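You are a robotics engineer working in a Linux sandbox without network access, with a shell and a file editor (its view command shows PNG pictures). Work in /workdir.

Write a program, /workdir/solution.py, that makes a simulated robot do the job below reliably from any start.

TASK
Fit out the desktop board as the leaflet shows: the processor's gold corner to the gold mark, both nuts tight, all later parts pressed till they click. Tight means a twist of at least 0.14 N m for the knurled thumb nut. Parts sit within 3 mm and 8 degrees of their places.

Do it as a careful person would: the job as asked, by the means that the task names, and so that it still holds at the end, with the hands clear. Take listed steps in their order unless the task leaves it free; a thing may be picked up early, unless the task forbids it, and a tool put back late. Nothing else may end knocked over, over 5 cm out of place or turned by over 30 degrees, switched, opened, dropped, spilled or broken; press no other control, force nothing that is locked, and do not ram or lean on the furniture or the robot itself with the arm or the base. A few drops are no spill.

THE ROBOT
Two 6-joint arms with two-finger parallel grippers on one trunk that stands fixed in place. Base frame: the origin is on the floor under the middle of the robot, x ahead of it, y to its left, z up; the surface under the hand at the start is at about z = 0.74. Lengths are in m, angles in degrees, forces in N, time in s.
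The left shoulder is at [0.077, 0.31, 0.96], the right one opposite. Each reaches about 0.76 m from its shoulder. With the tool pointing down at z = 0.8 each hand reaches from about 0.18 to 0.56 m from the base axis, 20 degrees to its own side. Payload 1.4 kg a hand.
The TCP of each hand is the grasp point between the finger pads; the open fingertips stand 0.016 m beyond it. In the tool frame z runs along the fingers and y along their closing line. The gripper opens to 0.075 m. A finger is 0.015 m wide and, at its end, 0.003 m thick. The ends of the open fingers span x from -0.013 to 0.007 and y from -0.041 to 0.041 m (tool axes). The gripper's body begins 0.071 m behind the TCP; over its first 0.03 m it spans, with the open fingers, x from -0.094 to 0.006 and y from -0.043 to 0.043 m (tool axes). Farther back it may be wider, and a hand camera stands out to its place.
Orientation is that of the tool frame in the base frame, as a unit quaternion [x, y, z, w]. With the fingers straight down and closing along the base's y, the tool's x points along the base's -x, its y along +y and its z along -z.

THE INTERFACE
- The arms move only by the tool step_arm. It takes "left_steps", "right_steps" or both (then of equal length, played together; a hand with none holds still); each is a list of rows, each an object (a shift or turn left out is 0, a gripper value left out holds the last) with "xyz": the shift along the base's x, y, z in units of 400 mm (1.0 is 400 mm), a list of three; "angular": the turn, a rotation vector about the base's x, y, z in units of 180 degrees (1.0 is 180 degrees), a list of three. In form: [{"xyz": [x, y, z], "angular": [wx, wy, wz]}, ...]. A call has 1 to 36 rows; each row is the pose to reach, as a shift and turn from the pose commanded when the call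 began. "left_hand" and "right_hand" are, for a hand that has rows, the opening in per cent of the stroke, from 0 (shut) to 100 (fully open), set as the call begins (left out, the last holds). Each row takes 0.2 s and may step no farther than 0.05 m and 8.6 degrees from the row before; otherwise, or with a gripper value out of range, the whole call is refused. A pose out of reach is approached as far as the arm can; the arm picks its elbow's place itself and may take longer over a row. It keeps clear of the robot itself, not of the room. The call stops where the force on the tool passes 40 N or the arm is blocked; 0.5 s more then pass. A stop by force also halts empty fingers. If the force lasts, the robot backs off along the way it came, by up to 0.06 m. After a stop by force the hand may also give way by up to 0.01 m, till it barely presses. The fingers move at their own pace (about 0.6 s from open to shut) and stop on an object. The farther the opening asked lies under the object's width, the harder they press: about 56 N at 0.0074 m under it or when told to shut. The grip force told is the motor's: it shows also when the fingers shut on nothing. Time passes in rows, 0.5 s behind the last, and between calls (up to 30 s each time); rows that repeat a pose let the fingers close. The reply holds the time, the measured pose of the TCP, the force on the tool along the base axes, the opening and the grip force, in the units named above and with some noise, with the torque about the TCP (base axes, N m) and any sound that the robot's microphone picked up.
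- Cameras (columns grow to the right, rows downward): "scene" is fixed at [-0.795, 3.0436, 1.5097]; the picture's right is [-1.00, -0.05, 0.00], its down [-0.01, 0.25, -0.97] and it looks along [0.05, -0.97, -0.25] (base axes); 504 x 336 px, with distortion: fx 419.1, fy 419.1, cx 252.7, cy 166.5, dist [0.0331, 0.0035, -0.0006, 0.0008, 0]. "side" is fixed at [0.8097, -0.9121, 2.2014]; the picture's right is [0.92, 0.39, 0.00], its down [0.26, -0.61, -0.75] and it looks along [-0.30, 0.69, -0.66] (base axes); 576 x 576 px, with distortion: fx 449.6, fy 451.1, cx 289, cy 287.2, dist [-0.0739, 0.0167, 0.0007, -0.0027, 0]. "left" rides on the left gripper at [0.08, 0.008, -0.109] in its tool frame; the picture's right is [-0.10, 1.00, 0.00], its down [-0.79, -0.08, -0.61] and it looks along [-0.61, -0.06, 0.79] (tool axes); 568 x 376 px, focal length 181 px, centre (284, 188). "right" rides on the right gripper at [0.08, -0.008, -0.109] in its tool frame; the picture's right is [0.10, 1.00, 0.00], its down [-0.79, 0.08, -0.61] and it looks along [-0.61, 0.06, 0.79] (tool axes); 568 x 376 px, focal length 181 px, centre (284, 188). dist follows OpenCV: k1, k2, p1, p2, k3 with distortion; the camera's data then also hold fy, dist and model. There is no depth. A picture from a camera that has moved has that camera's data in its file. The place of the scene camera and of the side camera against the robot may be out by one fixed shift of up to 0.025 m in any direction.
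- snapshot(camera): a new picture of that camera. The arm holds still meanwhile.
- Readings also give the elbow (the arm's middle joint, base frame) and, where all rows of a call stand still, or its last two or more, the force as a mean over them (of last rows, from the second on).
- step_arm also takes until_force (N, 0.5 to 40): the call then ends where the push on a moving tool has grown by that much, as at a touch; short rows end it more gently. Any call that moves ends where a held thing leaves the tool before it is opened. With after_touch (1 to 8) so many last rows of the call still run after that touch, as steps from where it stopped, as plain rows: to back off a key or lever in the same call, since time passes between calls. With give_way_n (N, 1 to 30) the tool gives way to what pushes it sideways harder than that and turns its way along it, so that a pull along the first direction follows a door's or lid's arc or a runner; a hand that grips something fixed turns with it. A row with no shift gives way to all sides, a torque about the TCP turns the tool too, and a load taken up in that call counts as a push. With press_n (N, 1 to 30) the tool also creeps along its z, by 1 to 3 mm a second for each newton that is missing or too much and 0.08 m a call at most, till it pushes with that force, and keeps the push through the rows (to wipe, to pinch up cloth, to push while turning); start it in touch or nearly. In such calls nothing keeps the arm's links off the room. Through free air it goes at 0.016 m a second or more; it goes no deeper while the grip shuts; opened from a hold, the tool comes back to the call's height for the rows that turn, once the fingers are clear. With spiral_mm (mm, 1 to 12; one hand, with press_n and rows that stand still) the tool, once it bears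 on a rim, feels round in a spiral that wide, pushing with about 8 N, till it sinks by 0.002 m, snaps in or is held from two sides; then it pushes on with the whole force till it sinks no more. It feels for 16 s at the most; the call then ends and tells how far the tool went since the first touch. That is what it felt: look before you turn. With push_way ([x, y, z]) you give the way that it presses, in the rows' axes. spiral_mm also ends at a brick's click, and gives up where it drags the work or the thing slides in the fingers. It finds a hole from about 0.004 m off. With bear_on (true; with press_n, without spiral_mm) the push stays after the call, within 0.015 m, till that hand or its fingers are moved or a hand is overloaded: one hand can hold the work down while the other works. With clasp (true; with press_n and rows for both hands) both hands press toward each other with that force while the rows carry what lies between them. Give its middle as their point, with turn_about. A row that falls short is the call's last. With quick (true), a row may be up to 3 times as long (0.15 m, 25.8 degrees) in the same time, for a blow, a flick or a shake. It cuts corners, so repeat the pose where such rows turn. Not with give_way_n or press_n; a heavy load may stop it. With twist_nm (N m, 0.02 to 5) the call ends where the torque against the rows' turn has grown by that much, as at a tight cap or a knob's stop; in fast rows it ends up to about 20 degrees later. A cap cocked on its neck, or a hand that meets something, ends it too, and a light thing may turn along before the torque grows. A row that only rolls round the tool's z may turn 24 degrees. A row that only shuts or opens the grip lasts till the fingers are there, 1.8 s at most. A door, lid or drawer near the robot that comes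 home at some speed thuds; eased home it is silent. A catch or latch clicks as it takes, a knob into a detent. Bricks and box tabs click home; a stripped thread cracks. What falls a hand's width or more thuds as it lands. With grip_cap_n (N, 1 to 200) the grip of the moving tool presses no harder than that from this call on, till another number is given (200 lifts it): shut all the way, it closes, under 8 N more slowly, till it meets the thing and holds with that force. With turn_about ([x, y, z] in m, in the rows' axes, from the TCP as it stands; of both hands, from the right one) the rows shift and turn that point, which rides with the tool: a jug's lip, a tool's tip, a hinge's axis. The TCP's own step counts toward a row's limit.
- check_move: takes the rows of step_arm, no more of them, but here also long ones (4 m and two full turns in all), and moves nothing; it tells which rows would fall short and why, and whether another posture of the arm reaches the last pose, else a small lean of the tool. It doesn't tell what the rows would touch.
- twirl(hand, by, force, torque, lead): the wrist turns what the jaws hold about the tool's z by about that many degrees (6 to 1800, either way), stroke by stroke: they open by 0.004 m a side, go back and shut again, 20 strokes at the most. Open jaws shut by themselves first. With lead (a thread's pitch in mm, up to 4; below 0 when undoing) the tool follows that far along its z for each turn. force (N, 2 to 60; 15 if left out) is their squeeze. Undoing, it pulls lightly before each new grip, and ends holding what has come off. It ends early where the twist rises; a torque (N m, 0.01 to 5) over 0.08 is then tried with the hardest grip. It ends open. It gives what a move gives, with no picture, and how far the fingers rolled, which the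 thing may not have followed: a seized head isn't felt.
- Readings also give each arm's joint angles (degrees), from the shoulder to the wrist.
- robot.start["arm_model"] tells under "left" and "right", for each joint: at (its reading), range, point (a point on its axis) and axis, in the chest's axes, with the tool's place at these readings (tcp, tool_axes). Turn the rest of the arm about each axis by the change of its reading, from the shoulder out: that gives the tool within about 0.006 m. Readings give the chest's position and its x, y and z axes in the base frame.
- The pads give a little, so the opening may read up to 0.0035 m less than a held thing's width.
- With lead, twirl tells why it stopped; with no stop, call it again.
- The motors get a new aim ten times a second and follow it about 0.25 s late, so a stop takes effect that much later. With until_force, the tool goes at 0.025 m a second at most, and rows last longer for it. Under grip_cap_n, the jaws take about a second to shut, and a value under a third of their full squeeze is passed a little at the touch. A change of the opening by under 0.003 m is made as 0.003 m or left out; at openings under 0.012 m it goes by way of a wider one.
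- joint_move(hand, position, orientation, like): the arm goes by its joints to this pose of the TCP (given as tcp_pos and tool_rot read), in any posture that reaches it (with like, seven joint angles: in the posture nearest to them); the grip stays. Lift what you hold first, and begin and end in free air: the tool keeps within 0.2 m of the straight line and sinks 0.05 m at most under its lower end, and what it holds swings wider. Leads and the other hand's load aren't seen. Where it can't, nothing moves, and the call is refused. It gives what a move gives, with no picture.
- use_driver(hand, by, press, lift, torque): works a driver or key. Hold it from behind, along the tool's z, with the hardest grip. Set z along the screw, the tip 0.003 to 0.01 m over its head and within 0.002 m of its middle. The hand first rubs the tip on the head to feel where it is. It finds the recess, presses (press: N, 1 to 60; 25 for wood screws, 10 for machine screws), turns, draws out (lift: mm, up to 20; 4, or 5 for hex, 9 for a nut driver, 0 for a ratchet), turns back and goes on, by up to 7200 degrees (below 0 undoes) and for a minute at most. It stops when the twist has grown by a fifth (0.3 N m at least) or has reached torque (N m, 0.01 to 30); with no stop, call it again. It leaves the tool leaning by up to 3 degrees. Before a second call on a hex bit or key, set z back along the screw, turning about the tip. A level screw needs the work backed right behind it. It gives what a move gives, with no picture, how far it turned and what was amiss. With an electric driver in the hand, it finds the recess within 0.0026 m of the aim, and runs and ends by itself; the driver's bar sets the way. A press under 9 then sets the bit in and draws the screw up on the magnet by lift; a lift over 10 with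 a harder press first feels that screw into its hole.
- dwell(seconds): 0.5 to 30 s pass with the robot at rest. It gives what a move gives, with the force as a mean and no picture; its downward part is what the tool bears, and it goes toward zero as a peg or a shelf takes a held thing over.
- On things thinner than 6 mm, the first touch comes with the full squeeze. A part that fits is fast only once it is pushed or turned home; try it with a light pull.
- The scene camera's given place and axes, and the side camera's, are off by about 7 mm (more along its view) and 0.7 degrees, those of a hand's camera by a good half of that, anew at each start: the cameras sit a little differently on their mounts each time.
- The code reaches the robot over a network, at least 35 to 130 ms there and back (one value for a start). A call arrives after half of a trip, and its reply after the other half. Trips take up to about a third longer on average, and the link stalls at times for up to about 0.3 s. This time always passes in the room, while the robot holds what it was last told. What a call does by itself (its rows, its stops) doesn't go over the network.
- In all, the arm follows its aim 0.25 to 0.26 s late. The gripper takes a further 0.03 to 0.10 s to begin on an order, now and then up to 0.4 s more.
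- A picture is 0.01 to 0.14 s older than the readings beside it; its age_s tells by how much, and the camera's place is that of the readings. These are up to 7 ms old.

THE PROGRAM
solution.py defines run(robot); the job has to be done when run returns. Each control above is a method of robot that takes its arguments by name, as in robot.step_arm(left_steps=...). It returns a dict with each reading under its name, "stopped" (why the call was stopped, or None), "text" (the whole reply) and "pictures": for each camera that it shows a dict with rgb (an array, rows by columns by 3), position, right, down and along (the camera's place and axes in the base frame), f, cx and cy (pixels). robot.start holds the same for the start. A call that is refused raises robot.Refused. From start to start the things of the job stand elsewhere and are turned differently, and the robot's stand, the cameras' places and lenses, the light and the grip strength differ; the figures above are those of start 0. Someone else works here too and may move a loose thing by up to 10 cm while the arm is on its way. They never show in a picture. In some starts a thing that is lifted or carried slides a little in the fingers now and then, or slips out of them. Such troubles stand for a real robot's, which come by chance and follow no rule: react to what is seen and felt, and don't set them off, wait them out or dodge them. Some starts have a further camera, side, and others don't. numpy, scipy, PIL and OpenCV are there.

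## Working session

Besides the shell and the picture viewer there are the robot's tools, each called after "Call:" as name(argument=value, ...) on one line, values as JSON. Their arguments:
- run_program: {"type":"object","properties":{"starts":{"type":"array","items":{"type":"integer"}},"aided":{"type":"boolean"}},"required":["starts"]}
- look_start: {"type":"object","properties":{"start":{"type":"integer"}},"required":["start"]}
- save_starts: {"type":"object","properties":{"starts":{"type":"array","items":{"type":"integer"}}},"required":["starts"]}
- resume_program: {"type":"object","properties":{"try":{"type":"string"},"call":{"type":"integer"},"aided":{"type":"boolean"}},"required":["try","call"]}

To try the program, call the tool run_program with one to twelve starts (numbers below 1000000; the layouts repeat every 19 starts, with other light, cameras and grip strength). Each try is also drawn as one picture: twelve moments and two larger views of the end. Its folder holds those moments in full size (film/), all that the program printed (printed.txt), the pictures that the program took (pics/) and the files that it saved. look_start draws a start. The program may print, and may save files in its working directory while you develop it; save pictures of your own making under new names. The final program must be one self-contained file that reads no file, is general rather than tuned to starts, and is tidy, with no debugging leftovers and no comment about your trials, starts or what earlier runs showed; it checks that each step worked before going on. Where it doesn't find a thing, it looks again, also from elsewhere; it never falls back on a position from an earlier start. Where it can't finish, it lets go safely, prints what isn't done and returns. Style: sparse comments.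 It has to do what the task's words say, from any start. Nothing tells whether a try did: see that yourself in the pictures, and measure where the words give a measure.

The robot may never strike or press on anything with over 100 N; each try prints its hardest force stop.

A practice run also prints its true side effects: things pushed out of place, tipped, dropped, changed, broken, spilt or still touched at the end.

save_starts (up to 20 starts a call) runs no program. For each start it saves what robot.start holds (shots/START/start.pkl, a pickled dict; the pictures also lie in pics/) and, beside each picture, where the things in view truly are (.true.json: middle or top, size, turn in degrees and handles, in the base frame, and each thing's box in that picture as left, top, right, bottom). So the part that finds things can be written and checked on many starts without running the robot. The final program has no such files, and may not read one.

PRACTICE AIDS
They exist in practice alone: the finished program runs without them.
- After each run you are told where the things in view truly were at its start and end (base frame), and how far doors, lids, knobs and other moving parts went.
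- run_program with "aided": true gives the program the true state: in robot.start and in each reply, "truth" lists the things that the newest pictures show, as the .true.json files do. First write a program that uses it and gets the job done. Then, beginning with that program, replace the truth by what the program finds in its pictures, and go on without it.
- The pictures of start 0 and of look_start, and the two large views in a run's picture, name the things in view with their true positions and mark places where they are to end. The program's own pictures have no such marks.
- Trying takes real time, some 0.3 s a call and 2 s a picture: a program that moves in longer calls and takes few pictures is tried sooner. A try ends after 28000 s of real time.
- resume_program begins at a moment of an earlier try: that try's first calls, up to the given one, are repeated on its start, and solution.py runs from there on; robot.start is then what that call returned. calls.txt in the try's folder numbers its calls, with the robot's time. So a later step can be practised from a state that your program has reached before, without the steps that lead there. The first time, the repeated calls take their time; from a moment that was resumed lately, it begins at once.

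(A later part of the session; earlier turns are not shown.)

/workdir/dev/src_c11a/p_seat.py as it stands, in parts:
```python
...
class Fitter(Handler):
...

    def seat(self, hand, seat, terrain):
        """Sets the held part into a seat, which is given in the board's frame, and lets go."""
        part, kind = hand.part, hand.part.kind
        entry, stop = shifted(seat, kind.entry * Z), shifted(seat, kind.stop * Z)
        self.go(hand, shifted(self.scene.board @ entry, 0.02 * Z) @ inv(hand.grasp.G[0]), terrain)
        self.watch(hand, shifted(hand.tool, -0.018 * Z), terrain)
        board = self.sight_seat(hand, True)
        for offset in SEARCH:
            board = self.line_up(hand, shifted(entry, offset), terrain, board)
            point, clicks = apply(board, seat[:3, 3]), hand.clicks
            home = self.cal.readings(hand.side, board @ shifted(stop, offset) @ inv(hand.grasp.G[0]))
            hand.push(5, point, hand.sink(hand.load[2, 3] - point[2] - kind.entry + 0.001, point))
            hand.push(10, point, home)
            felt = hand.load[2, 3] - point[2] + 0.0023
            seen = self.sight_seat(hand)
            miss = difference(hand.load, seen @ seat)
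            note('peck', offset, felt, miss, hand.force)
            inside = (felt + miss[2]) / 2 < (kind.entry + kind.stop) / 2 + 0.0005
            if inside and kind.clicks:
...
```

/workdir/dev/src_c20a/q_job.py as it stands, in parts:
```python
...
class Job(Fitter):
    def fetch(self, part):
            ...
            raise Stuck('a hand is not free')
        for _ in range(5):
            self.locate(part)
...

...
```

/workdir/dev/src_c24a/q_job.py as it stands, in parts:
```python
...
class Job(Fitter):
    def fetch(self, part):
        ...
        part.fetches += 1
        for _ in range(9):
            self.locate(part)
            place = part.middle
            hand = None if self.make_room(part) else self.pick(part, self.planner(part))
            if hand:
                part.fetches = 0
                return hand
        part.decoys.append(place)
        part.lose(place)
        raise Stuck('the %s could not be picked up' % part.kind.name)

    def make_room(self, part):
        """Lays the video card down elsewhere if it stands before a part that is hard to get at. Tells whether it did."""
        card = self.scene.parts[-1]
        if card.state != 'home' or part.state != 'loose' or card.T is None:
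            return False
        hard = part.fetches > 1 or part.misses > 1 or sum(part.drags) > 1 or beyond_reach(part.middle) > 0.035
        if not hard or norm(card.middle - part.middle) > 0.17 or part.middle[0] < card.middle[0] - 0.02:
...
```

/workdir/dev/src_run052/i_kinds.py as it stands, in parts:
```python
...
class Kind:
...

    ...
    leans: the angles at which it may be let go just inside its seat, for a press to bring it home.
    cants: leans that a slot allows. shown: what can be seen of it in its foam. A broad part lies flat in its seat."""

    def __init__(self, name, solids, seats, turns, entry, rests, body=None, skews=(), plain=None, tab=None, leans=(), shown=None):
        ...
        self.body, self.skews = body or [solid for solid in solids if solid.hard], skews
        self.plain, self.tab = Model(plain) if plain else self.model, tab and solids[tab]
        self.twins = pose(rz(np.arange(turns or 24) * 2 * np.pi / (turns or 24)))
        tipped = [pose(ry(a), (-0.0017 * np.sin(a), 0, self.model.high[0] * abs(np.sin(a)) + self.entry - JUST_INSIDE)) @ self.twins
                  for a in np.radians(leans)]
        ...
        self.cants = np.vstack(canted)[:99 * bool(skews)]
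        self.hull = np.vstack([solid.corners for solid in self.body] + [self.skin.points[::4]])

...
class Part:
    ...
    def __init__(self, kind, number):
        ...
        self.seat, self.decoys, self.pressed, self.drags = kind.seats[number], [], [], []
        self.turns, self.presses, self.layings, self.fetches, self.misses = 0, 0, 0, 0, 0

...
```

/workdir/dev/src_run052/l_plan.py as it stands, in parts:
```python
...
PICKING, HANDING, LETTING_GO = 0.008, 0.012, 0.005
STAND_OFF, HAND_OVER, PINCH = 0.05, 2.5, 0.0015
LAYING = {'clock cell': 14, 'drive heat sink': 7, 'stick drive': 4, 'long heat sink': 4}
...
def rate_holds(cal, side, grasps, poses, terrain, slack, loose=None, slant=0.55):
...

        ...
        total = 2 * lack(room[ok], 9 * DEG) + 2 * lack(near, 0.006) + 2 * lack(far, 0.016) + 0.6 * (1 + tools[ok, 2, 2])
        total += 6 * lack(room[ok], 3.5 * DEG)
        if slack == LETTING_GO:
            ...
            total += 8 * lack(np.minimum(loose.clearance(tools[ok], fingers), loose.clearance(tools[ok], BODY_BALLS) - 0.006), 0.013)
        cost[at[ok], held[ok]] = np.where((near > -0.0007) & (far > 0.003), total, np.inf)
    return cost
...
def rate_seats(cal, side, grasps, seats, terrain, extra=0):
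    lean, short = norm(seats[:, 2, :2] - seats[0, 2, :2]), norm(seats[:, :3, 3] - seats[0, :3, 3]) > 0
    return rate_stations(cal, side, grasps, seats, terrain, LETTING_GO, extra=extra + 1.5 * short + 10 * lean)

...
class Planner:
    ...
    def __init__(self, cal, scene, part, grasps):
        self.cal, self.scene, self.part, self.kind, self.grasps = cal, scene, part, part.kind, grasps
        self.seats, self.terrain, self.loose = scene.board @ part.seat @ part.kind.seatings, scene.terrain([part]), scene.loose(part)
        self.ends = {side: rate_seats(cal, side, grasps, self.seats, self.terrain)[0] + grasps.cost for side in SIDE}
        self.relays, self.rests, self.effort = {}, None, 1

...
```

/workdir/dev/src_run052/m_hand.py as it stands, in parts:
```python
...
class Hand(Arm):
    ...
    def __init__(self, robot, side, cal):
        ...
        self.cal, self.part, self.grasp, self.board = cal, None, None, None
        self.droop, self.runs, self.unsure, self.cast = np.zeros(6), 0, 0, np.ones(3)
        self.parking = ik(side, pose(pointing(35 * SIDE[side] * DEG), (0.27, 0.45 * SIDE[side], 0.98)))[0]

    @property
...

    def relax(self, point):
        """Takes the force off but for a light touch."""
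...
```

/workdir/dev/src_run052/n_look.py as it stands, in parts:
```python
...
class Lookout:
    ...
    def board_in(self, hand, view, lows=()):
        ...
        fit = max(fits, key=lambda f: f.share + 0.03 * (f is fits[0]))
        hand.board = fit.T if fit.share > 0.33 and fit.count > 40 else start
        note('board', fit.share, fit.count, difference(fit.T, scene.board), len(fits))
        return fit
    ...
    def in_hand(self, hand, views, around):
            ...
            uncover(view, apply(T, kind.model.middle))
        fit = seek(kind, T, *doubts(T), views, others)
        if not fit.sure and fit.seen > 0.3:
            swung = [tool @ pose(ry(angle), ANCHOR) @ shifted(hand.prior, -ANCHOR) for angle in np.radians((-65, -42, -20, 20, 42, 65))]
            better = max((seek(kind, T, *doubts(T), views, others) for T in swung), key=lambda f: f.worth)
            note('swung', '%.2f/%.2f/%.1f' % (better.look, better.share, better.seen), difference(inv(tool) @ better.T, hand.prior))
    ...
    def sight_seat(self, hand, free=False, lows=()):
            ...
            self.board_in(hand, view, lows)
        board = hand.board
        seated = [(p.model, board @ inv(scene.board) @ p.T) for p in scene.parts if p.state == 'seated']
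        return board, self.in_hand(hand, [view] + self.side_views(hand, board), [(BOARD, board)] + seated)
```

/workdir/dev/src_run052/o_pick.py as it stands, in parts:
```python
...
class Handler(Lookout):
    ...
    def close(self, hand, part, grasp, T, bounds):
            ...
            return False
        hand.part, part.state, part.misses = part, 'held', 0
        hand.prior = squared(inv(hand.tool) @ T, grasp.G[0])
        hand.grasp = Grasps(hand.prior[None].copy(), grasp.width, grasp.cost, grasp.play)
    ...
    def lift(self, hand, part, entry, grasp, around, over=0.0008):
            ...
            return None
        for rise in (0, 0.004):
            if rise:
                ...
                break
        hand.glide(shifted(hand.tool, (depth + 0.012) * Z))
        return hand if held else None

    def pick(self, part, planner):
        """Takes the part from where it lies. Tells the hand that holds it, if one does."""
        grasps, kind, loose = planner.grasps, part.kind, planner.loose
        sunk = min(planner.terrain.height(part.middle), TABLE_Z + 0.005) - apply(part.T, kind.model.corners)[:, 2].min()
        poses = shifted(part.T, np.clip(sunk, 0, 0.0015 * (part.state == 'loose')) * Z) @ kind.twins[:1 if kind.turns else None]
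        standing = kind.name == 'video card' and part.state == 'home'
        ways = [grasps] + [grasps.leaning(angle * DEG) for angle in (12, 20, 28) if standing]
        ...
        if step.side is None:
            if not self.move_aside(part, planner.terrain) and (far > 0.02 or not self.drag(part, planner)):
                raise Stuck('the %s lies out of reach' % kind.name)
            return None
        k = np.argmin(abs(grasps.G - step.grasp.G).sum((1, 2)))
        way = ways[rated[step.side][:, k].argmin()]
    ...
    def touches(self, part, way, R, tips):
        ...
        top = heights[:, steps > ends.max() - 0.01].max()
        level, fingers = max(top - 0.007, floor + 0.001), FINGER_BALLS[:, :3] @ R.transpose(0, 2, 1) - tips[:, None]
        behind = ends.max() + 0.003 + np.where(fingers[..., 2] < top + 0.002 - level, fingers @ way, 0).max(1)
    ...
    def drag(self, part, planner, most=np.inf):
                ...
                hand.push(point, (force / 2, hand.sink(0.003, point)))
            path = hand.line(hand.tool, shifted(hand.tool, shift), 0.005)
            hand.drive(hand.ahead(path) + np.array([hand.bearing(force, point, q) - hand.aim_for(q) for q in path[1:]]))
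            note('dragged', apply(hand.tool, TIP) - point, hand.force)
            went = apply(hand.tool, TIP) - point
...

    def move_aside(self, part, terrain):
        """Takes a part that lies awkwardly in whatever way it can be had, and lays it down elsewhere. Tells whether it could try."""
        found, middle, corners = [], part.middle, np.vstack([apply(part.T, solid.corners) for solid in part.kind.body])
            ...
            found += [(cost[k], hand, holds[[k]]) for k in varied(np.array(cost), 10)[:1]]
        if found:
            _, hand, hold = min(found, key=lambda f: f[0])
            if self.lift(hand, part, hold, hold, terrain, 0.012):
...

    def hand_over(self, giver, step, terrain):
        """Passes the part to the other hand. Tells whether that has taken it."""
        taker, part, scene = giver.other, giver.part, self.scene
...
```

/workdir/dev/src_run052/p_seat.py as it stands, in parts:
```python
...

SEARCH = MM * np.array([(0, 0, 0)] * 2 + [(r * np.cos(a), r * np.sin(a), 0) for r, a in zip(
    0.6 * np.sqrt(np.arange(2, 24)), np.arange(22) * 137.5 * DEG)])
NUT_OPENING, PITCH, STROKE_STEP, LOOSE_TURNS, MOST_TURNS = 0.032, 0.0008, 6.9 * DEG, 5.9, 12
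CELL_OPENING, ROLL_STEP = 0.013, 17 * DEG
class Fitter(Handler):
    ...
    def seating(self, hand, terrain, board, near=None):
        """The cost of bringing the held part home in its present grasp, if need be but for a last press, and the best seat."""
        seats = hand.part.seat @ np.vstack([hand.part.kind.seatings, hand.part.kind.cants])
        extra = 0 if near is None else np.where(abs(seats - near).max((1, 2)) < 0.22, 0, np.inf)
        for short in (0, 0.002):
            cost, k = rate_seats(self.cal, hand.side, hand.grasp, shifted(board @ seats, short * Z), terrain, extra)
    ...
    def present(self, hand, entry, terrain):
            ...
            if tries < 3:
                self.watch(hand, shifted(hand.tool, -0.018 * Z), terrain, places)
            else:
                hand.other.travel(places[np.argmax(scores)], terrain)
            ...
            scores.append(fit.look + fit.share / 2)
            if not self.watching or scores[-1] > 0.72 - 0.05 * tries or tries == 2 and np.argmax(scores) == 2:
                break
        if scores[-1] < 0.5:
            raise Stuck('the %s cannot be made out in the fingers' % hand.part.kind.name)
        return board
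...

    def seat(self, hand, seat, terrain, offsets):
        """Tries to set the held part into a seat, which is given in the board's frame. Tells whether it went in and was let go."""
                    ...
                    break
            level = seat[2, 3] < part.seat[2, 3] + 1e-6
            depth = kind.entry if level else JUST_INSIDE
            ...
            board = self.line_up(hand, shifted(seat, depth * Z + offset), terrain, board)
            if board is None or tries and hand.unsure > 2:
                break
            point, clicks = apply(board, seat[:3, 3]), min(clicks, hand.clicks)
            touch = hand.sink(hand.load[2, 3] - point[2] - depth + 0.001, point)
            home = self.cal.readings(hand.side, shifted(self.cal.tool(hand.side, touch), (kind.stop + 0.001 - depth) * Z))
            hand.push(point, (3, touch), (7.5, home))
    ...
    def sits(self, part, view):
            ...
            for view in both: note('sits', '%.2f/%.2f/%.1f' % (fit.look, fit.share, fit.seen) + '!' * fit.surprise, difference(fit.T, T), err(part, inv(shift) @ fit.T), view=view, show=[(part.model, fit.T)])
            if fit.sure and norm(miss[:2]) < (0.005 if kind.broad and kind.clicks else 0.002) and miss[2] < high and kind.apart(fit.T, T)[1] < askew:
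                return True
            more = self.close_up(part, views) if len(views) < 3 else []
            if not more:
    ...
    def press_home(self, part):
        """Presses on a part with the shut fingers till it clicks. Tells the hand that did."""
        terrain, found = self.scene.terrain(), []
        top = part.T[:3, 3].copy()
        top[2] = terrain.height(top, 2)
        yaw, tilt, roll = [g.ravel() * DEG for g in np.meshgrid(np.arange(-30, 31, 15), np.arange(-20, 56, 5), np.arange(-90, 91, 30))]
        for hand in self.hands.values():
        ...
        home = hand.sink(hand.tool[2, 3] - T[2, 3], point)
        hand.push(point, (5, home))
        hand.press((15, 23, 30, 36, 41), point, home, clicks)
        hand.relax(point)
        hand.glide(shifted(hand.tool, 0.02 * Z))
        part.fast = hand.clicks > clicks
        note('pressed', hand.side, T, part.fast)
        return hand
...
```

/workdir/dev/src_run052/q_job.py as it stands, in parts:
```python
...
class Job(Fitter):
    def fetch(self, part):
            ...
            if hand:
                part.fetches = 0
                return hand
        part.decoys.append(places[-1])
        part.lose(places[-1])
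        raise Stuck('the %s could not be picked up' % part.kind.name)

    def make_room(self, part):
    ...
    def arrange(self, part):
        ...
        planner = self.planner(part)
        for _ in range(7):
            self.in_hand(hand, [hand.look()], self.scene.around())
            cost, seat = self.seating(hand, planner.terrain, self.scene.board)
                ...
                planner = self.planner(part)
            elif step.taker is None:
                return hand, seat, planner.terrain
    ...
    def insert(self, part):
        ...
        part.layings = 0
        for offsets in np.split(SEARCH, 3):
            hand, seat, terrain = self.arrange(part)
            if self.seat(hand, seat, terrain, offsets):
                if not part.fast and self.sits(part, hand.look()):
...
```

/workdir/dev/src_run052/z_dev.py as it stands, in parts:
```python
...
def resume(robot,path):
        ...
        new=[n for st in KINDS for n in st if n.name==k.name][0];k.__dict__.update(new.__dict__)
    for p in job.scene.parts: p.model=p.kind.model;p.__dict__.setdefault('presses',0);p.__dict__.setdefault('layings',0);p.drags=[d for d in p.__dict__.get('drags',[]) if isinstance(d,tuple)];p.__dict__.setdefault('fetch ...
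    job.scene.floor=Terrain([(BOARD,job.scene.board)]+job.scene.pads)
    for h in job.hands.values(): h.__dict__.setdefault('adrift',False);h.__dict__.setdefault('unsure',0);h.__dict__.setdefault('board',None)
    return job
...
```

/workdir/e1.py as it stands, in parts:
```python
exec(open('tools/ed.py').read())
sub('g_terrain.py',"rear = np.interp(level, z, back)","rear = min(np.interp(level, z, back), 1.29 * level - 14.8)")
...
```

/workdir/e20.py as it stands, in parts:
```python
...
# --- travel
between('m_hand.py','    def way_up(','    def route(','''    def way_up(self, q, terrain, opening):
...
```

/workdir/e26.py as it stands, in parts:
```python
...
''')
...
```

```bash
cd /workdir; cat > t185.py <<'E'
import glob,re,os,sys
for run in sorted(glob.glob('runs/05[12]_*')+glob.glob('runs/049_*')):
    if not os.path.exists(run+'/notes.txt'): continue
    on=False;o=[]
    for l in open(run+'/notes.txt'):
        t=l.split(' ',2)[2].strip() if l.count(' ')>1 else ''
        if t.startswith('====='): on=t[6:].startswith(sys.argv[1])
        if on and t.startswith(('peck','sits','next','pressed')):
            t=re.sub(r' +',' ',t).replace('mm','').replace('[ ','[').replace(' ]',']');t=re.sub(r'E.*','',t)
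            t='p'+t[-5:] if t.startswith('pressed') else 'c'+t.split()[-3] if t.startswith('next') else 's'+t[t.index('['):] if t.startswith('sits') else t[5:]
            if not o or o[-1]!=t: o.append(t)
    if o: print(run[-3:],' '.join(o)[:190])
E
python3 t185.py stick
```

```text
133 c5.36 0.1 [1.5 0.6 4.1 -0.1 -0.2 -0.4] 4.6  s[-0.1 0. 1.4 1.1 0.9 0.2]  p True
134 c9.16 c9.46 3.7 [0.2 2.1 5. -0.9 0. -0.3] 4.2  2.9 [0.2 -2.9 3.8 -0.8 0.6 -0.6] 0.8  s[0.1 -3.3 4.1 -3.1 -0.6 0.1]  pFalse s[2.8 -2.5 1.9 -2.4 3.9 2.]  pFalse s[0.3 -2.1 3.2 0.9 -0.5 1.1]  c
136 c4.50 1.4 [-0.3 -0.1 0.2 0.1 -0.2 0.4] 0.5  s[-0.1 -0.4 1.2 0.7 -0.8 0.2]  p True
138 c4.38 1.9 [-0.2 0.8 3.8 -0.3 -0.2 0.2] 4.4  s[-0.1 0.1 2.3 0.7 -0.8 0.3]  p True
141 c3.60 -1.6 [-0.2 0.2 1.2 -0.3 0.3 -0.2] 0.1  s[-0.2 -0.1 1.6 -0.3 0.2 -0.2]  p True
142 c3.85 -1.0 [-0.3 0.2 0.4 -0.4 -0. 0.] 0.2  s[-0.3 -0.2 1.4 0.9 -0.6 0.6]  p True
145 c3.57 -1.2 [-0.2 -0.1 0.3 -0.1 0.7 0.1] 0.0  s[-0.1 -0.2 1.5 -0.3 -0.5 -0.3]  p True
146 c7.96 0.3 [3.1 1.4 3.6 0.6 -0.1 -0.1] 1.8  s[0. 0. 1.7 -0.2 0.1 0.]  p True
147 c3.20 -3.0 [-0.3 0.4 -1.3 0. 0.2 -0.] 0.1  s[-0.2 0.3 2.2 1. 0.5 0.1]  p True
149 c5.21 1.8 [1.3 0.4 4.5 -0.5 -0.4 -0.5] 4.2  s[-0.1 -0. 2.2 0.5 0.2 -0.]  p True
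150 c8.23 0.8 [0.4 1.1 4.2 -0.4 -0.2 -0.] 0.0  s[-0. 0.3 1.7 -0.4 -0.2 0.1]  p True
151 c4.52 -1.4 [-0.1 0.1 1. -0.1 -0. -0.1] 0.6  s[-0.2 -0.2 1.7 -0.4 -0.1 -0.2]  p True
152 c5.50 0.8 [1.5 0.8 3.7 0.1 -0.4 -0.2] 6.0  s[-0.1 0.2 1.5 0. -0. 0.5]  p True
154 c3.72 -2.1 [-0.3 0.4 1.2 0.7 0.1 0.1] 0.7  s[-0.3 0.1 2.1 0.5 -0.1 0.5]  p True
158 c3.22 -0.1 [-0.3 0.1 0.4 -0.7 -0.3 0.1] 0.0  s[-0.4 0.2 2.2 -0.1 -0.5 0.2]  p True
161 c3.21
171 c4.26 -2.2 [-0.2 0. 1.2 -1.5 -0. -0.2] 2.5  s[0.2 -0. 1. -0.3 -0.1 0.1]  p True
172 c7.42 2.9 [1.2 -0.2 3.7 -0.3 -0.2 -0.] 4.2  s[0.2 0.3 1.1 -0.5 0.5 0.4]  p True
173 c4.40 -2.9 [-0.3 0.4 -0.7 -0.6 0.4 0.1] 0.4  s[-0.3 0.4 1.9 -0.4 -0.4 0.2]  p True
175 c4.39 -0.4 [-0.1 0. 0.6 0.2 0.8 -0.1] 0.5  s[-0. -0.1 1.5 -0.5 -0.1 0.]  p True
177 c4.77 -1.3 [-0.4 0.3 0.4 -0.3 0.4 -0.1] 0.0  s[-0.2 0.2 2.6 -0.2 -0.1 0.3]  p True
178 c6.36 0.1 [-0.2 0.7 0.5 0.4 -0.5 0.3] -0.2  s[-0.3 0.4 1.4 0.2 -0.6 0.3]  p True
181 c4.08 1.3 [-0.2 -0.1 1.6 -0.3 0.1 0.2] 0.4  s[-0.3 0. 2. 0.5 -0.1 0.5]  p True
182 cinf
184 c8.22 -0.5 [-0.2 0. 2.4 0.3 0.3 -0.1] 0.7  s[0. 0. 2.1 0.4 0.1 0.3]  p True
187 c7.42 1.3 [1.2 -0.6 4.7 -0.4 -0.2 -0.1] 4.5  s[-0.2 -3.5 4. -3.4 1.3 0.2]  pFalse s[2.5 -1.6 2.3 -3.2 3.2 1.3]  pFalse s[-0.9 6.6 0.2 0.5 1.6 -1.3]  s[0.5 -3. 0.6 -5.4 -0.9 0.2] 
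188 c6.89 c6.64 c6.70 1.7 [-1.5 2.4 4.7 0.3 0. -0.] 0.1 
189 c6.33 -0.5 [-0.3 0. 1.6 -0.4 -0. -0.] 0.4  s[-0.3 -0. 1.6 -0.3 -0.6 -0.1]  p True
```

```bash
cd /workdir; python3 tools/ev.py 052_start177 1098 1300 "plan,pick,drag,examine,STUCK,SLIP,hand over,refind" | head -40; python3 tools/ev.py 052_start177 1098 1300 "examine" | tail -1 | cut -d' ' -f1 > /tmp/n; python3 tools/shots.py 052_start177 2 1 $(cat /tmp/n)f $(python3 tools/ev.py 052_start177 1125 1300 "examine" | head -1 | cut -d' ' -f1)f
```

```text
1101 ex ((.96 .66 1)) [609 208 745] z[0 0 1] y[-.01 1 0] E(0 4 -1 t0/0)
1101 plan 9.14 True False
1101 pick video card left at[601 220 811] z[.18 -.5 -.85] y[-.98 -.01 -.2] 22.8 38.8 24.6
1113 HO left w,d,gap 1.2 20.0 [6.7]
1147 SLIP video card at[637 -116 799] z[-.08 0 1] y[0 1 -.01]
1151 refind .35 at[644 -138 741] z[1 .1 0] y[-.1 1 0] loose
1153 ex ((.79 .59 .72) (.71 .42 .66) (.74 .41 .62) (.69 .49 .55)) [645 -140 739] z[1 .06 .07] y[-.06 1 0] E(-2 -2 1
1153 plan inf False False
1153 drag right 61 at[674 -53 765] z[.36 .74 -.57] y[-.87 .04 -.49] [0 -.1 0] 15.0
1163 dragged [0 -.1 0] [10.5 .9 -2.7]
1169 refind .35 None loose
1177 refind .20 at[707 -124 741] z[-.98 -.2 0] y[.2 -.98 0] loose
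1179 ex ((.56 .55 .57) (.54 .40 .68) (.53 .62 .55) (.53 .62 .55) (.47 .40 .56)) [714 -145 757] z[-1 -.07 0] y[-.07 
1179 plan inf False False
1179 drag right 62 at[697 -53 765] z[.46 .71 -.54] y[-.74 -.03 -.67] [-.03 -.1 0] 15.0
1186 dragged [-21.2 -87.2 5.8] [10 2.6 -1.5]
1192 refind .35 None loose
1202 refind .20 None loose
1226 ex ((.66 .58 .74) (.66 .58 .74) (.74 .58 .65) (.71 .52 .64) (.71 .52 .64) (.51 .41 .61)) [643 -224 741] z[.99 
1228 ex ((.82 .58 .70) (.70 .45 .63) (.70 .54 .60) (.70 .50 .59)) [644 -226 742] z[.99 .11 -.02] y[-.11 .99 -.01] E
1228 plan inf False False
1228 drag right 62 at[712 -209 765] z[.57 .3 -.77] y[-.79 -.05 -.6] [-39.6 -5.4 0] 15.0
1235 dragged [-33.6 -5.2 6.6] [10.9 2.2 -2.6]
1241 refind .35 at[641 -222 741] z[1 .05 0] y[-.05 1 0] loose
1243 ex ((.77 .68 .72) (.77 .68 .72) (.82 .52 .63) (.72 .49 .60) (.77 .51 .63) (.62 .44 .68)) [640 -222 742] z[1 .0
1243 plan inf False False
1243 drag right 64 at[680 -132 766] z[.33 .69 -.65] y[-.77 -.2 -.61] [-9.8 -79.4 0] 15.0
1247 dragged [-9 -79.3 .6] [11.4 .2 -3.5]
1253 refind .35 at[641 -221 741] z[1 .05 0] y[-.05 1 0] loose
1255 ex ((.72 .61 .73) (.72 .61 .73) (.77 .49 .64) (.77 .49 .64) (.68 .40 .62) (.68 .39 .60)) [641 -221 741] z[1 .0
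1255 plan inf False False
1255 drag right 73 at[679 -130 771] z[.33 .69 -.65] y[-.77 -.2 -.61] [-9.6 -79.4 0] 15.0
1259 dragged [-10.9 -79.4 -.4] [13.6 -.2 -4.1]
1265 refind .35 None loose
1273 refind .20 at[641 -222 741] z[1 .05 0] y[-.05 1 0] loose
1276 ex ((.71 .49 .64) (.54 .62 .63) (.50 .42 .70) (.51 .47 .63)) [636 -204 756] z[1 .02 -.02] y[.02 -1 .04] E(-5 4
1276 plan inf False False
1276 drag right 28 at[708 -199 766] z[.63 .12 -.76] y[.76 .09 .65] [-.12 -.02 0] 15.0
1283 dragged [-.12 -.02 0] [7.2 .6 -4.4]
1289 refind .35 at[639 -226 741] z[1 0 0] y[0 1 0] loose
```

View /workdir/v/a.png

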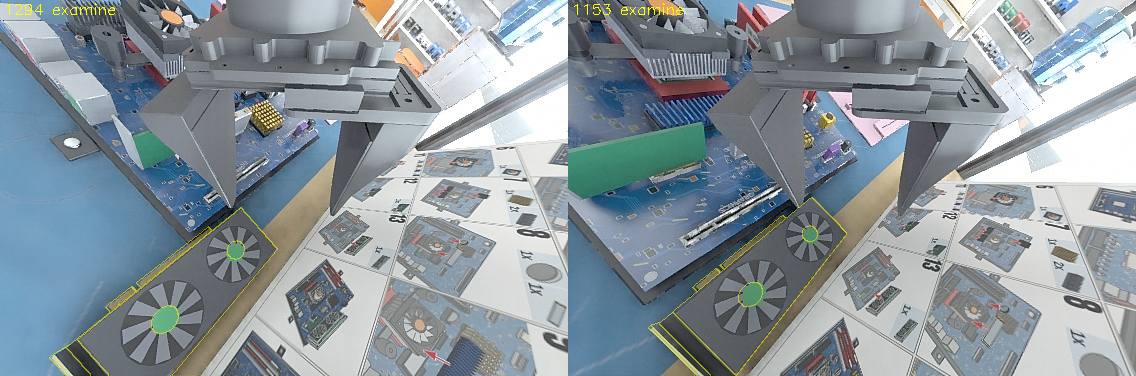

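```bash
cd /workdir; grep -n "\.seats\b\|SEARCH\|\.cants\|move_aside" src/*.py x9.py x16.py x17.py | grep -v "kind.seats\|self.seats = \[" | cut -c1-150; cat > e2.py <<'E'
exec(open('tools/ed.py').read())
# kinds
between('i_kinds.py',"        tipped = [pose(ry(a)","        self.hull =",
"""        tipped = lambda a, b: pose(ry(a) @ rx(b), (-0.0017 * np.sin(a), 0, self.model.high[:2] @ abs(np.sin([a, b])) + self.entry - JUST_INSIDE))
        canted = [pose(ry(a * DEG)) for a in (-3, 3, -6, 6)]
        usual = [np.eye(4)] + [tipped(a * DEG, 0) for a in leans] + canted[:2] * (name == 'clock cell')
        unusual = canted * bool(skews) + [tipped(a * DEG, b * DEG) for a in leans if abs(a) == 18 for b in (-8, 8)]
        self.seatings, self.all_seatings = [np.vstack([T @ self.twins for T in ways]) for ways in (usual, usual + unusual)]
""")
sub('i_kinds.py',"cants: leans that a slot allows. shown: what can be seen of it in its foam. A broad part lies flat in its seat.",
    "shown: what can be seen of it in its foam. A broad part lies flat in its seat.")
sub('i_kinds.py',"self.plain, self.tab = Model(plain) if plain else self.model, tab and solids[tab]","self.plain, self.ribbed, self.tab = Model(plain) if plain else self.model, bool(plain), tab and solids[tab]")
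sub('i_kinds.py',"self.turns, self.presses, self.layings, self.fetches, self.misses = 0, 0, 0, 0, 0",
    "self.turns, self.presses, self.layings, self.fetches, self.misses, self.empties, self.holds = 0, 0, 0, 0, 0, 0, 0\n        self.offset = np.zeros(3)")
# planning
sub('l_plan.py',"STAND_OFF, HAND_OVER, PINCH = 0.05, 2.5, 0.0015","STAND_OFF, HAND_OVER, PINCH, SHORT = 0.05, 2.5, 0.0015, 0.002")
sub('l_plan.py',"total += 6 * lack(room[ok], 3.5 * DEG)","total += 6 * lack(room[ok], 3.5 * DEG) + 8 * lack(far, 0.005)")
sub('l_plan.py',"(near > -0.0007) & (far > 0.003)","(near > -0.0007) & (far > (0.0005 if slack == LETTING_GO else 0.003))")
sub('l_plan.py',"extra=extra + 1.5 * short + 10 * lean)","extra=extra + 1.5 * short + 10 * lean + 35 * abs(seats[:, 2, 1] - seats[0, 2, 1]))")
between('l_plan.py',"        self.seats, self.terrain, self.loose =","        self.relays, self.rests, self.effort",
"""        self.terrain, self.loose = scene.terrain([part]), scene.loose(part)
        home, before = scene.board @ part.seat, grasps.cost + 2 * part.kind.ribbed * (grasps.width > 0.05)
        ends = lambda side, seatings, short: rate_seats(cal, side, grasps, shifted(home @ seatings, short * Z), self.terrain)[0] + 1500 * short
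        self.ends = {side: ends(side, part.kind.seatings, 0) + before for side in SIDE}
        if min(cost.min() for cost in self.ends.values()) > 9:
            self.ends = {side: np.minimum(*[ends(side, part.kind.all_seatings, short) for short in (0, SHORT)]) + before for side in SIDE}
""")
# hand
sub('m_hand.py',"        self.droop, self.runs, self.unsure, self.cast = np.zeros(6), 0, 0, np.ones(3)\n","        self.droop, self.runs, self.unsure, self.cast = np.zeros(6), 0, 0, np.ones(3)\n        self.pecks, self.watched = 0, []\n")
sub('m_hand.py',"    def relax(self, point):",'''    def wipe(self, shift, force, point, step=0.005):
        """Moves along a straight line while it bears down."""
        path = self.line(self.tool, shifted(self.tool, shift), step)
        self.drive(self.ahead(path) + np.array([self.bearing(force, point, q) - self.aim_for(q) for q in path[1:]]))

    def relax(self, point):''')
# looking
sub('n_look.py',"        fit = seek(kind, T, *doubts(T), views, others)\n        if not fit.sure and fit.seen > 0.3:",
"        fit = seek(kind, T, *doubts(T), views, others)\n        if kind.ribbed and fit.surprise and fit.worth < fit.near.worth + 0.3 / n:\n            fit = fit.near\n        if not fit.sure and fit.seen > 0.3:")
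sub('n_look.py',"        hand.board = fit.T if fit.share > 0.33 and fit.count > 40 else start\n","        hand.board, view.share = fit.T if fit.share > 0.33 and fit.count > 40 else start, fit.share\n")
between('n_look.py',"        board = hand.board\n        seated = [(p.model","ZZZZ","") if 0 else None
s=open('src/n_look.py').read();i=s.index("        board = hand.board\n        seated = [(p.model")
s=s[:i]+'''        around = lambda: [(BOARD, hand.board)] + [(p.model, hand.board @ inv(scene.board) @ p.T) for p in scene.parts if p.state == 'seated']
        sides = self.side_views(hand, hand.board)
        if sides and view.share < min(0.45, sides[0].share - 0.1):
            self.take_board_from(sides[0], hand, around())
        return hand.board, self.in_hand(hand, [view] + sides, around())

    def take_board_from(self, view, holder, around):
        """Where its load hides the board from the holder, the other camera's view of both tells where the board is."""
        kind, load = holder.part.kind, holder.load
        uncover(view, apply(load, kind.model.middle))
        fit = seek(kind, load, *[about(load, load[:3, 3], spread(size, 0.7)) for size in (2.5, 5)], [view], lambda v: v.hand + around)
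        note('by watcher', '%.2f/%.2f/%.1f' % (fit.look, fit.share, fit.seen), difference(fit.T, load))
        if fit.sure:
            shift = load[:3, 3] - fit.T[:3, 3]
            holder.board, view.camera = shifted(holder.board, shift), shifted(view.camera, shift)
            view.hand[0] = view.hand[0][0], shifted(view.hand[0][1], shift)
'''
open('src/n_look.py','w').write(s)
# picking
sub('o_pick.py',"        hand.part, part.state, part.misses = part, 'held', 0\n","        hand.part, part.state, part.misses, part.empties = part, 'held', 0, 0\n        hand.pecks, hand.watched = 0, []\n")
between('o_pick.py',"        for rise in (0, 0.004):","        hand.glide(shifted(hand.tool, (depth + 0.012) * Z))\n        return hand if held",
"""        for rise in (0, 0.004) if grasp.width[0] < 0.01 else (0, 0.002, 0.0035, 0.005):
            if rise and grasp.width[0] < 0.01:
                hand.glide(shifted(hand.tool, rise * Z))
            elif rise:
                hand.run_in(shifted(part.T @ inv(entry.G[0]), rise * Z), around, -Z, 0.008)
            held = self.close(hand, part, grasp, part.T @ inv(entry.G[0]) @ grasp.G[0], (-0.0048 - over, over + 0.04 * grasp.width[0]))
            on_foam = part.sight is not kind and 0.003 < hand.opening - grasp.width[0] < 0.009
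            part.empties += hand.opening < SHUT
            if not held:
                hand.grip(opening)
            if not on_foam:
                break
""")
sub('o_pick.py',"        grasps, kind, loose = planner.grasps, part.kind, planner.loose\n","        grasps, kind, loose = planner.grasps, part.kind, planner.loose\n        if min(ends.min() for ends in planner.ends.values()) == np.inf:\n            raise Stuck('the place of the %s is out of reach' % kind.name)\n")
between('o_pick.py',"            if not self.move_aside(part, planner.terrain)","        k = np.argmin(abs(grasps.G",
"""            hand, hold = self.any_hold(part, planner.terrain)
            if hand is None and (far > 0.02 or not self.drag(part, planner)):
                raise Stuck('the %s lies out of reach' % kind.name)
            if hand and self.lift(hand, part, hold, hold, planner.terrain, 0.012):
                if abs(hand.opening - hold.width[0] + 0.001) < 0.0013:
                    return hand
                self.lay_down(hand)
            return None
""")
sub('o_pick.py','''    def move_aside(self, part, terrain):
        """Takes a part that lies awkwardly in whatever way it can be had, and lays it down elsewhere. Tells whether it could try."""''','''    def any_hold(self, part, terrain):
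        """A hand and a grasp that get a part that lies awkwardly, no matter what follows."""''')
between('o_pick.py',"        if found:\n            _, hand, hold = min(found","\n    def hand_over","        return min(found, key=lambda f: f[0])[1:] if found else (None, None)\n")
sub('o_pick.py',"""            path = hand.line(hand.tool, shifted(hand.tool, shift), 0.005)
            hand.drive(hand.ahead(path) + np.array([hand.bearing(force, point, q) - hand.aim_for(q) for q in path[1:]]))
""","            hand.wipe(shift, force, point)\n")
sub('o_pick.py',"level, fingers = max(top - 0.007, floor + 0.001), FINGER","level = max(top - 0.007 - 0.006 * (len(part.drags) % 2), floor + 0.001)\n        fingers = FINGER")
# seating
between('p_seat.py',"SEARCH = MM","NUT_OPENING, PITCH","SEARCH = MM * np.array([(0, 0, 0), (0, 0, 0), (2, 0, 0), (-2, 0, 0), (0, 0, 0), (0, 2, 0), (0, -2, 0), (3.3, 0, 0), (-3.3, 0, 0)])\n")
sub('p_seat.py',"seats = hand.part.seat @ np.vstack([hand.part.kind.seatings, hand.part.kind.cants])","seats = hand.part.seat @ hand.part.kind.all_seatings")
sub('p_seat.py',"for short in (0, 0.002):","for short in (0, SHORT):")
sub('p_seat.py',"terrain, places)\n","terrain, hand.watched + places)\n")
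sub('p_seat.py',"scores[-1] > 0.72 - 0.05 * tries","scores[-1] > 0.85 - 0.07 * tries")
sub('p_seat.py',"        if scores[-1] < 0.5:\n","        hand.watched.append(hand.other.tool)\n        if scores[-1] < 0.5:\n")
between('p_seat.py',"    def seat(self, hand, seat, terrain, offsets):","            level = seat[2, 3]",
'''    def seat(self, hand, seat, terrain):
        """Tries to set the held part into a seat, which is given in the board's frame. Tells whether it went in and was let go.

        After a miss it tries a little aside, first along the line of sight, which the pictures tell least well."""
        part, kind = hand.part, hand.part.kind
        first = hand.grasp.G[0].copy()
        board = self.present(hand, shifted(seat, kind.entry * Z), terrain)
        clicks, hand.unsure = hand.clicks, 0
        sight = apply(board, seat[:3, 3]) - (hand.tool @ self.cal.mount(hand.side))[:3, 3]
        offsets = SEARCH @ rz(-np.arctan2(sight[1], sight[0]) - 50 * DEG * part.holds) / (1 + bool(kind.stop))
        for tries, offset in enumerate(offsets[hand.pecks:4 if hand.pecks < 4 else None]):
            distance, angle = kind.apart(hand.grasp.G[0], first)
            if distance > 0.002 or angle > 3 * DEG:
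                cost, seat = self.seating(hand, terrain, board, seat)
                if angle > 10 * DEG or np.isinf(cost[0]):
                    hand.prior, hand.pecks = hand.grasp.G[0].copy(), hand.pecks + 2
                    break
''')
sub('p_seat.py',"            if board is None or tries and hand.unsure > 2:\n                break\n","            if board is None or tries and hand.unsure > 2:\n                hand.pecks += 4\n                break\n            hand.pecks += 1\n")
sub('p_seat.py',"kind.apart(fit.T, T)[1] < askew:\n                return True","kind.apart(fit.T, T)[1] < askew:\n                part.offset = miss\n                return True")
sub('p_seat.py','''        """Presses on a part with the shut fingers till it clicks. Tells the hand that did."""''','''        """Presses on a part with the shut fingers till it clicks, and slides it in first if it lies on a rim. Tells the hand that did."""''')
sub('p_seat.py',"        top[2] = terrain.height(top, 2)\n","        top[2], aside = terrain.height(top, 2), part.offset * (1, 1, 0)\n        on_rim = part.kind.broad and norm(aside) > 0.0018 and part.offset[2] > 0.002\n        top += part.offset * (1, 1, 0.5) * on_rim\n")
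sub('p_seat.py',"        hand.push(point, (5, home))\n        hand.press((15, 23","""        hand.push(point, (5, home))
        if on_rim:
            hand.wipe(-aside * (1 + 0.002 / norm(aside)), 5, point, 0.001)
            point, home = apply(hand.tool, TIP), hand.q
            note('nudged', aside, point - apply(T, TIP))
        hand.press((15, 23""")
sub('p_seat.py',"        part.fast = hand.clicks > clicks\n        note('pressed'","        part.fast, part.offset = hand.clicks > clicks, np.zeros(3)\n        note('pressed'")
# job
sub('q_job.py',"""                part.fetches = 0
                return hand
""","""                part.fetches = 0
                return hand
            if part.empties > 1 and (part.state == 'astray' or part.kind.ribbed):
                break
        part.empties = 0
""")
between('q_job.py',"        for _ in range(7):\n            self.in_hand","            elif step.taker is None:",
"""        for _ in range(9):
            self.in_hand(hand, [hand.look()], self.scene.around())
            cost, seat = self.seating(hand, planner.terrain, self.scene.board)
            if hand.pecks >= len(SEARCH):
                planner.grasps.shun(hand.grasp.G[0])
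                cost, part.holds, planner = cost + np.inf, part.holds + 1, self.planner(part)
            step = planner.best({hand.side: (hand.grasp, np.zeros(1), cost)})
            note('next', cost, step.cost, step.taker is not None, step.rest is not None)
            if step.side is None or misses > 2 or step.rest is not None:
                if step.rest is None:
                    planner.grasps.shun(hand.grasp.G[0])
                    self.lay_down(hand)
                else:
                    self.set_down(hand, step.rest, planner.terrain)
                hand = self.fetch(part)
                planner, misses = self.planner(part), 0
""")
sub('q_job.py',"for offsets in np.split(SEARCH, 3):","for _ in range(5):")
sub('q_job.py',"self.seat(hand, seat, terrain, offsets)","self.seat(hand, seat, terrain)")
sub('z_dev.py',"h.__dict__.setdefault('unsure',0);","h.__dict__.setdefault('unsure',0);h.__dict__.setdefault('pecks',0);h.__dict__.setdefault('watched',[]);")
sub('z_dev.py',"p.__dict__.setdefault('presses',0);","p.__dict__.setdefault('presses',0);p.__dict__.setdefault('empties',0);p.__dict__.setdefault('holds',0);p.__dict__.setdefault('offset',np.zeros(3));")
E
cat tools/ed.py; python3 e2.py && ./mk.sh x9.py && python3 chk.py; git diff --no-index --stat dev/src_run052 src | tail -12; cat x17.py; grep -n "class View" -A14 src/*.py | cut -c1-170
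```

```text
src/i_kinds.py:46:        self.cants = np.vstack(canted)[:99 * bool(skews)]
src/l_plan.py:120:        self.seats, self.terrain, self.loose = scene.board @ part.seat @ part.kind.seatings, scene.terrain([part]), scene.loose(part
src/l_plan.py:121:        self.ends = {side: rate_seats(cal, side, grasps, self.seats, self.terrain)[0] + grasps.cost for side in SIDE}
src/o_pick.py:149:            if not self.move_aside(part, planner.terrain) and (far > 0.02 or not self.drag(part, planner)):
src/o_pick.py:244:    def move_aside(self, part, terrain):
src/p_seat.py:5:SEARCH = MM * np.array([(0, 0, 0)] * 2 + [(r * np.cos(a), r * np.sin(a), 0) for r, a in zip(
src/p_seat.py:39:        seats = hand.part.seat @ np.vstack([hand.part.kind.seatings, hand.part.kind.cants])
src/q_job.py:67:        for offsets in np.split(SEARCH, 3):
def sub(f,a,b,n=1):
    s=open('/workdir/src/'+f).read();assert a in s,(f,a);open('/workdir/src/'+f,'w').write(s.replace(a,b) if n==0 else s.replace(a,b,n))
def between(f,a,b,new):
    s=open('/workdir/src/'+f).read();i=s.index(a);j=s.index(b,i+1) if b else len(s);open('/workdir/src/'+f,'w').write(s[:i]+new+s[j:])
clashes ['run']
<solution.Job object at 0x7f3fc5748ad0>

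DROPS={};TWIST=[]
_drive=Hand.drive
def _my_drive(self,aims,**o):
    if self.part is not None and o.get('rest')==4 and self.part.kind.name in DROPS and len(aims)>1:
        f=DROPS.pop(self.part.kind.name);path=[self.aim]
        for a in aims: path+=self.ramp(path[-1],a)
        _drive(self,path[1:2+int(f*(len(path)-2))]);note('DROP',self.part.kind.name,self.load)
        self.grip(min(self.opening+.02,.075));self.grip(0);raise Slipped(self)
    return _drive(self,aims,**o)
Hand.drive=_my_drive
_close=Handler.close
def _my_close(self,hand,part,grasp,T,bounds):
    ok=_close(self,hand,part,grasp,T,bounds)
    if ok and part.kind.name=='clock cell' and TWIST:
        a=TWIST.pop();m=part.model.middle;R=rx(a*DEG);hand.prior=hand.prior@pose(R,m-R@m);hand.grasp.G[0]=hand.prior;note('TWIST',a)
    return ok
Handler.close=_my_close
LATE=('memory','secur','buzz','start','wire','netw','video')
EARLY=('proc','sock','cool','fan','squa','long','cloc','stic','driv')
PLAN={169:(('long',)+LATE,{},0),170:(('long','cloc')+LATE,{},0),
 152:(('fan','cool','squa','cloc','stic','driv','memo','secu','buzz'),{'square heat sink':.9},40),
 153:(LATE,{'buzzer':.8},0),154:(EARLY,{'processor':.6},0),156:(LATE,{'start button':1.},0),158:(EARLY[3:]+('memo',),{'long heat sink':.7},-35),
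 159:(LATE,{'memory stick':.8},0),162:(LATE,{'network card':.5},0),163:(LATE,{},0),161:(('squa','long','cloc','stic','driv','memo','vide'),{'stick drive':.9,'video card':.3},0),167:(LATE,{'wireless module':.9},0)}
def run(robot):
    job=begin(robot);n=int(re.search(r'start(\d+)',os.getcwd())[1]);names,drops,tw=PLAN[n];DROPS.update(drops);TWIST.extend([tw]*bool(tw))
    def more():
        if time.time()<BEGAN+52*60: job.hands['left'].clicks-=1;LIMIT[:]=[NOW[0]+100,BEGAN+62*60];job.mend()
    guard(job,lambda:(job.survey(),save(job,'after_survey'),whole(job,names,skip=('thumb nut',),budget=330,minutes=58),more()))
src/d_track.py:4:class View:
src/d_track.py-5-    """One picture of a hand camera with the state of its arm."""
src/d_track.py-6-
src/d_track.py-7-    def __init__(self, side, rgb, q, lag, opening):
src/d_track.py-8-        self.side, self.pixels, self.q, self.lag, self.opening = side, rgb, q, lag, opening
src/d_track.py-9-        self.camera = self.tool = self.doubt = self.board = self.other = self.backdrop = self.strange = None
src/d_track.py-10-        self.hand = []
src/d_track.py-11-        self.gain = np.ones(3, np.float32)
src/d_track.py-12-        self.blocked = np.zeros((HEIGHT, WIDTH), np.uint8)
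src/d_track.py-13-
src/d_track.py-14-    def crop(self, frame):
src/d_track.py-15-        return self.pixels[frame[1]:frame[3], frame[0]:frame[2]].astype(np.float32) / self.gain
src/d_track.py-16-
src/d_track.py-17-
src/d_track.py-18-def sample(image, points):
bash: git: command not found
```

```bash
cd /workdir; python3 - <<'E'
exec(open('tools/ed.py').read())
sub('d_track.py',"        self.hand = []\n        self.gain","        self.hand, self.share = [], 0\n        self.gain")
E
cat > t186.py <<'E'
exec(open('tools/dev.py').read())
import sys,os
def note(*a,**k): pass
runs={}
for r in sorted(glob.glob('runs/049_*')+glob.glob('runs/051_*')+glob.glob('runs/052_*')):
    if os.path.exists(r+'/after_survey.pkl'): runs[int(r.split('start')[1])%19]=os.path.basename(r)
keys=sorted(runs)[int(sys.argv[1])::2];lib={}
for L in keys:
    job=job_of(runs[L],'after_survey');sc=job.scene;sc.views=[];o=[]
    for p in sc.parts:
        if p.state=='loose': p.T=None
    for p in sc.parts:
        if p.kind.name not in lib: lib[p.kind.name]=grasps_of(p.kind)
        pl=Planner(job.cal,sc,p,lib[p.kind.name]);c=min(e.min() for e in pl.ends.values());n=sum(int((e<c+3).sum()) for e in pl.ends.values())
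        if c>4.5: o.append('%s %.0f/%d'%(p.kind.name[:7],c,n))
        p.T,p.state=sc.board@p.seat,'seated'
    print(L,np.round(sc.board[:2,3]*1e3),'; '.join(o),flush=True)
E
for k in 0 1; do (ulimit -v 3000000; OMP_NUM_THREADS=1 timeout 250 python3 -u t186.py $k > o$k.txt 2>&1) & done; wait; sort -n o0.txt o1.txt
```

```text
0 [562.  25.] stick d 9/7
1 [562. -75.] stick d 11/7; securit 5/12
2 [511. -26.] stick d 8/13
3 [513. -73.] stick d 7/12
4 [511. -24.] stick d 7/10
5 [562. -75.] stick d 11/9
6 [511. -75.] stick d 7/13
7 [ 511. -125.] stick d 7/17
8 [512. -25.] stick d 7/12
9 [512. -75.] stick d 7/13
10 [512. -74.] stick d 7/16
11 [612. -23.] clock c 9/4; stick d 13/11; drive h 9/119; securit 7/22; start b 5/36; wireles 6/28
12 [511. -25.] stick d 7/10
13 [562. -75.] stick d 8/11; securit 5/12
14 [511. -74.] stick d 7/17
15 [561. -75.] stick d 7/7
16 [561.  25.] stick d 11/7
17 [ 562. -124.] stick d 7/14
18 [562. -77.] stick d 8/6; securit 6/8; start b 5/52
```

```bash
cd /workdir; cat > t187.py <<'E'
exec(open('tools/dev.py').read())
for run,calls in (('052_start184',(1542,1555,1558,1570,1598,1612,1628,1629)),('052_start178',range(1250,1342))):
    job=job_of(run,'after_network_card');sc=job.scene;part=sc.parts[-1];kind=part.kind
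    SH,LG,RU=logs(run,min(calls),max(calls));n=0
    for c in calls:
        S=[s for s in SH if s[0]==c and s[1]=='in hand']
        if len(S)<2 or n>7: continue
        n+=1;w=live(S[1][2]);w.hand=S[1][2].get('hand') or w.hand;load=S[1][3][0][1];uncover(w,apply(load,kind.model.middle))
        around=sc.around([part])
        fit=seek(kind,load,*[about(load,load[:3,3],spread(size,.7)) for size in (2.5,5)],[w],lambda v:v.hand+around)
        print(run[-3:],c,'%.2f/%.2f/%.1f'%(fit.look,fit.share,fit.seen),fit.sure,fmt(difference(fit.T,load)))
E
(ulimit -v 3000000; timeout 200 python3 -u t187.py); python3 tools/ev.py 052_start178 1250 1342 "peck"; cat tools/rep.py | head -40; cat final.py
```

```text
184 1542 0.53/0.73/0.9 True [-8.3 -1.  -0.2 -0.3  0.  -1. ]
184 1555 0.63/0.77/1.0 True [-5.8 -2.4 -1.  -0.3 -0.2 -0. ]
184 1558 0.60/0.72/1.0 True [-7.  -2.9 -1.3 -0.5 -0.5 -1.1]
184 1570 0.63/0.78/1.0 True [-5.1 -1.7 -1.   0.1 -0.4  0.3]
184 1598 0.71/0.82/1.0 True [ 0.2 -0.5  0.1 -0.2 -0.2 -0.2]
184 1628 0.68/0.71/1.0 True [-5.1 -1.7 -0.4 -0.  -0.7  0.1]
178 1257 0.57/0.75/0.8 True [ 0.2  0.  -1.6  0.2  0.5  1.7]
178 1260 0.56/0.74/0.8 True [ 0.1 -0.1 -1.7  0.4  0.8  1.6]
178 1264 0.61/0.76/0.8 True [ 1.3 -0.3  0.1  0.8 -0.7 -0.4]
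178 1269 0.56/0.78/0.8 True [ 0.3 -0.4 -1.3  0.   0.8  1. ]
178 1273 0.58/0.71/0.8 True [ 0.  -0.6 -1.3  0.1  0.6  1.4]
178 1277 0.67/0.79/0.9 True [-0.2  0.5 -1.   0.9  0.2  2.2]
178 1280 0.60/0.68/0.8 True [-0.6 -0.4 -1.3  0.1  0.9  1.9]
178 1283 0.72/0.78/0.8 True [-0.1  0.3 -1.   0.8  0.3  1.8]
1264 peck -.6 [-3.6 1.7 4.5 2.4 2.9 3.2] 33.0 E(-1 0 0 t4/3)
1287 peck -1.7 [-4.1 2.2 4.6 2.5 3.6 3.2] 33.0 E(-1 1 0 t4/3)
1309 peck -1.4 [-4.2 1.9 5.4 3.6 2.6 2.7] 33.3 E(-2 0 0 t4/4)
1328 peck -1.3 [-.9 1.3 4 1.8 .9 1] 30.9 E(-1 0 0 t2/2)
1341 peck -4.4 [.7 -.9 1.1 1.6 -.4 1.1] 28.7 E(-1 -1 -1 t2/1)
exec(open('/workdir/tools/dev.py').read())
def note(*a,**k): pass
def replay(run,state,a,b):
    job=job_of(run,state);S,L,R=logs(run,a-3,b);d=glob.glob('runs/%s*'%run)[0];out=[]
    pics=dict(zip([int(l.split()[0]) for l in open(d+'/calls.txt') if 'snapshot' in l],sorted(glob.glob(d+'/pics/*.png'),key=lambda f:int(f.split('/')[-1].split('_')[0]))[len(glob.glob(d+'/pics/000*.png')):]))
    off=min(range(-9,10),key=lambda o:sum((n+o in pics)!=(name=='snapshot') for n,name,_,_ in L if a<=n<=b)+.01*abs(o))
    class Rb:
        def snapshot(s,camera): return {'pictures':{camera:{'rgb':cv2.imread(pics[s.n+off])[...,::-1].copy()}}}
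    rb=Rb()
    for h in job.hands.values(): h.robot=rb;h.part=None;h.board=None
    for n,name,kw,r in L:
        if n>b: break
        if name!='snapshot':
            for h in job.hands.values(): h.read(r);h.board=None
        elif n>=a:
            rb.n=n;v=job.look(job.hands[kw['camera']]);v.n=n;v.truth=r.get('truth');out.append(v)
    return job,out
CASES=[('048_start110','after_long_heat_sink1',494,515,'clock cell',0),('039_start70','after_long_heat_sink1',905,926,'clock cell',0),
('049_start146','after_memory_stick',1170,1190,'memory stick',1),('039_start59','after_memory_stick',958,980,'memory stick',1),('042_start80','after_wireless_module',439,460,'network card',0)]
"""Builds the clean solution from src."""
import ast,glob,re,sys
src=''.join(open(f).read() for f in sorted(glob.glob('/workdir/src/[a-y]_*.py')))
src=src.replace("self.aim, self.peak = part[-1], self.force","self.aim = part[-1]")
tree=ast.parse(src);kill=set()
isnote=lambda n:isinstance(n,ast.Expr) and isinstance(n.value,ast.Call) and getattr(n.value.func,'id','')=='note'
for n in ast.walk(tree):
    if isnote(n) or isinstance(n,ast.For) and all(map(isnote,n.body)): kill|=set(range(n.lineno-1,n.end_lineno))
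out='\n'.join(l for k,l in enumerate(src.split('\n')) if k not in kill)
out=re.sub(r'\n+(# -{20,} .*)\n+',r'\n\n\n\1\n\n',out).rstrip()+'\n'
ast.parse(out);assert not re.search(r'\bnote\(|traceback|\.peak\b|\berr\(',out)
open(sys.argv[1] if len(sys.argv)>1 else '/workdir/solution.py','w').write(out);print(out.count('\n'),'lines')
```

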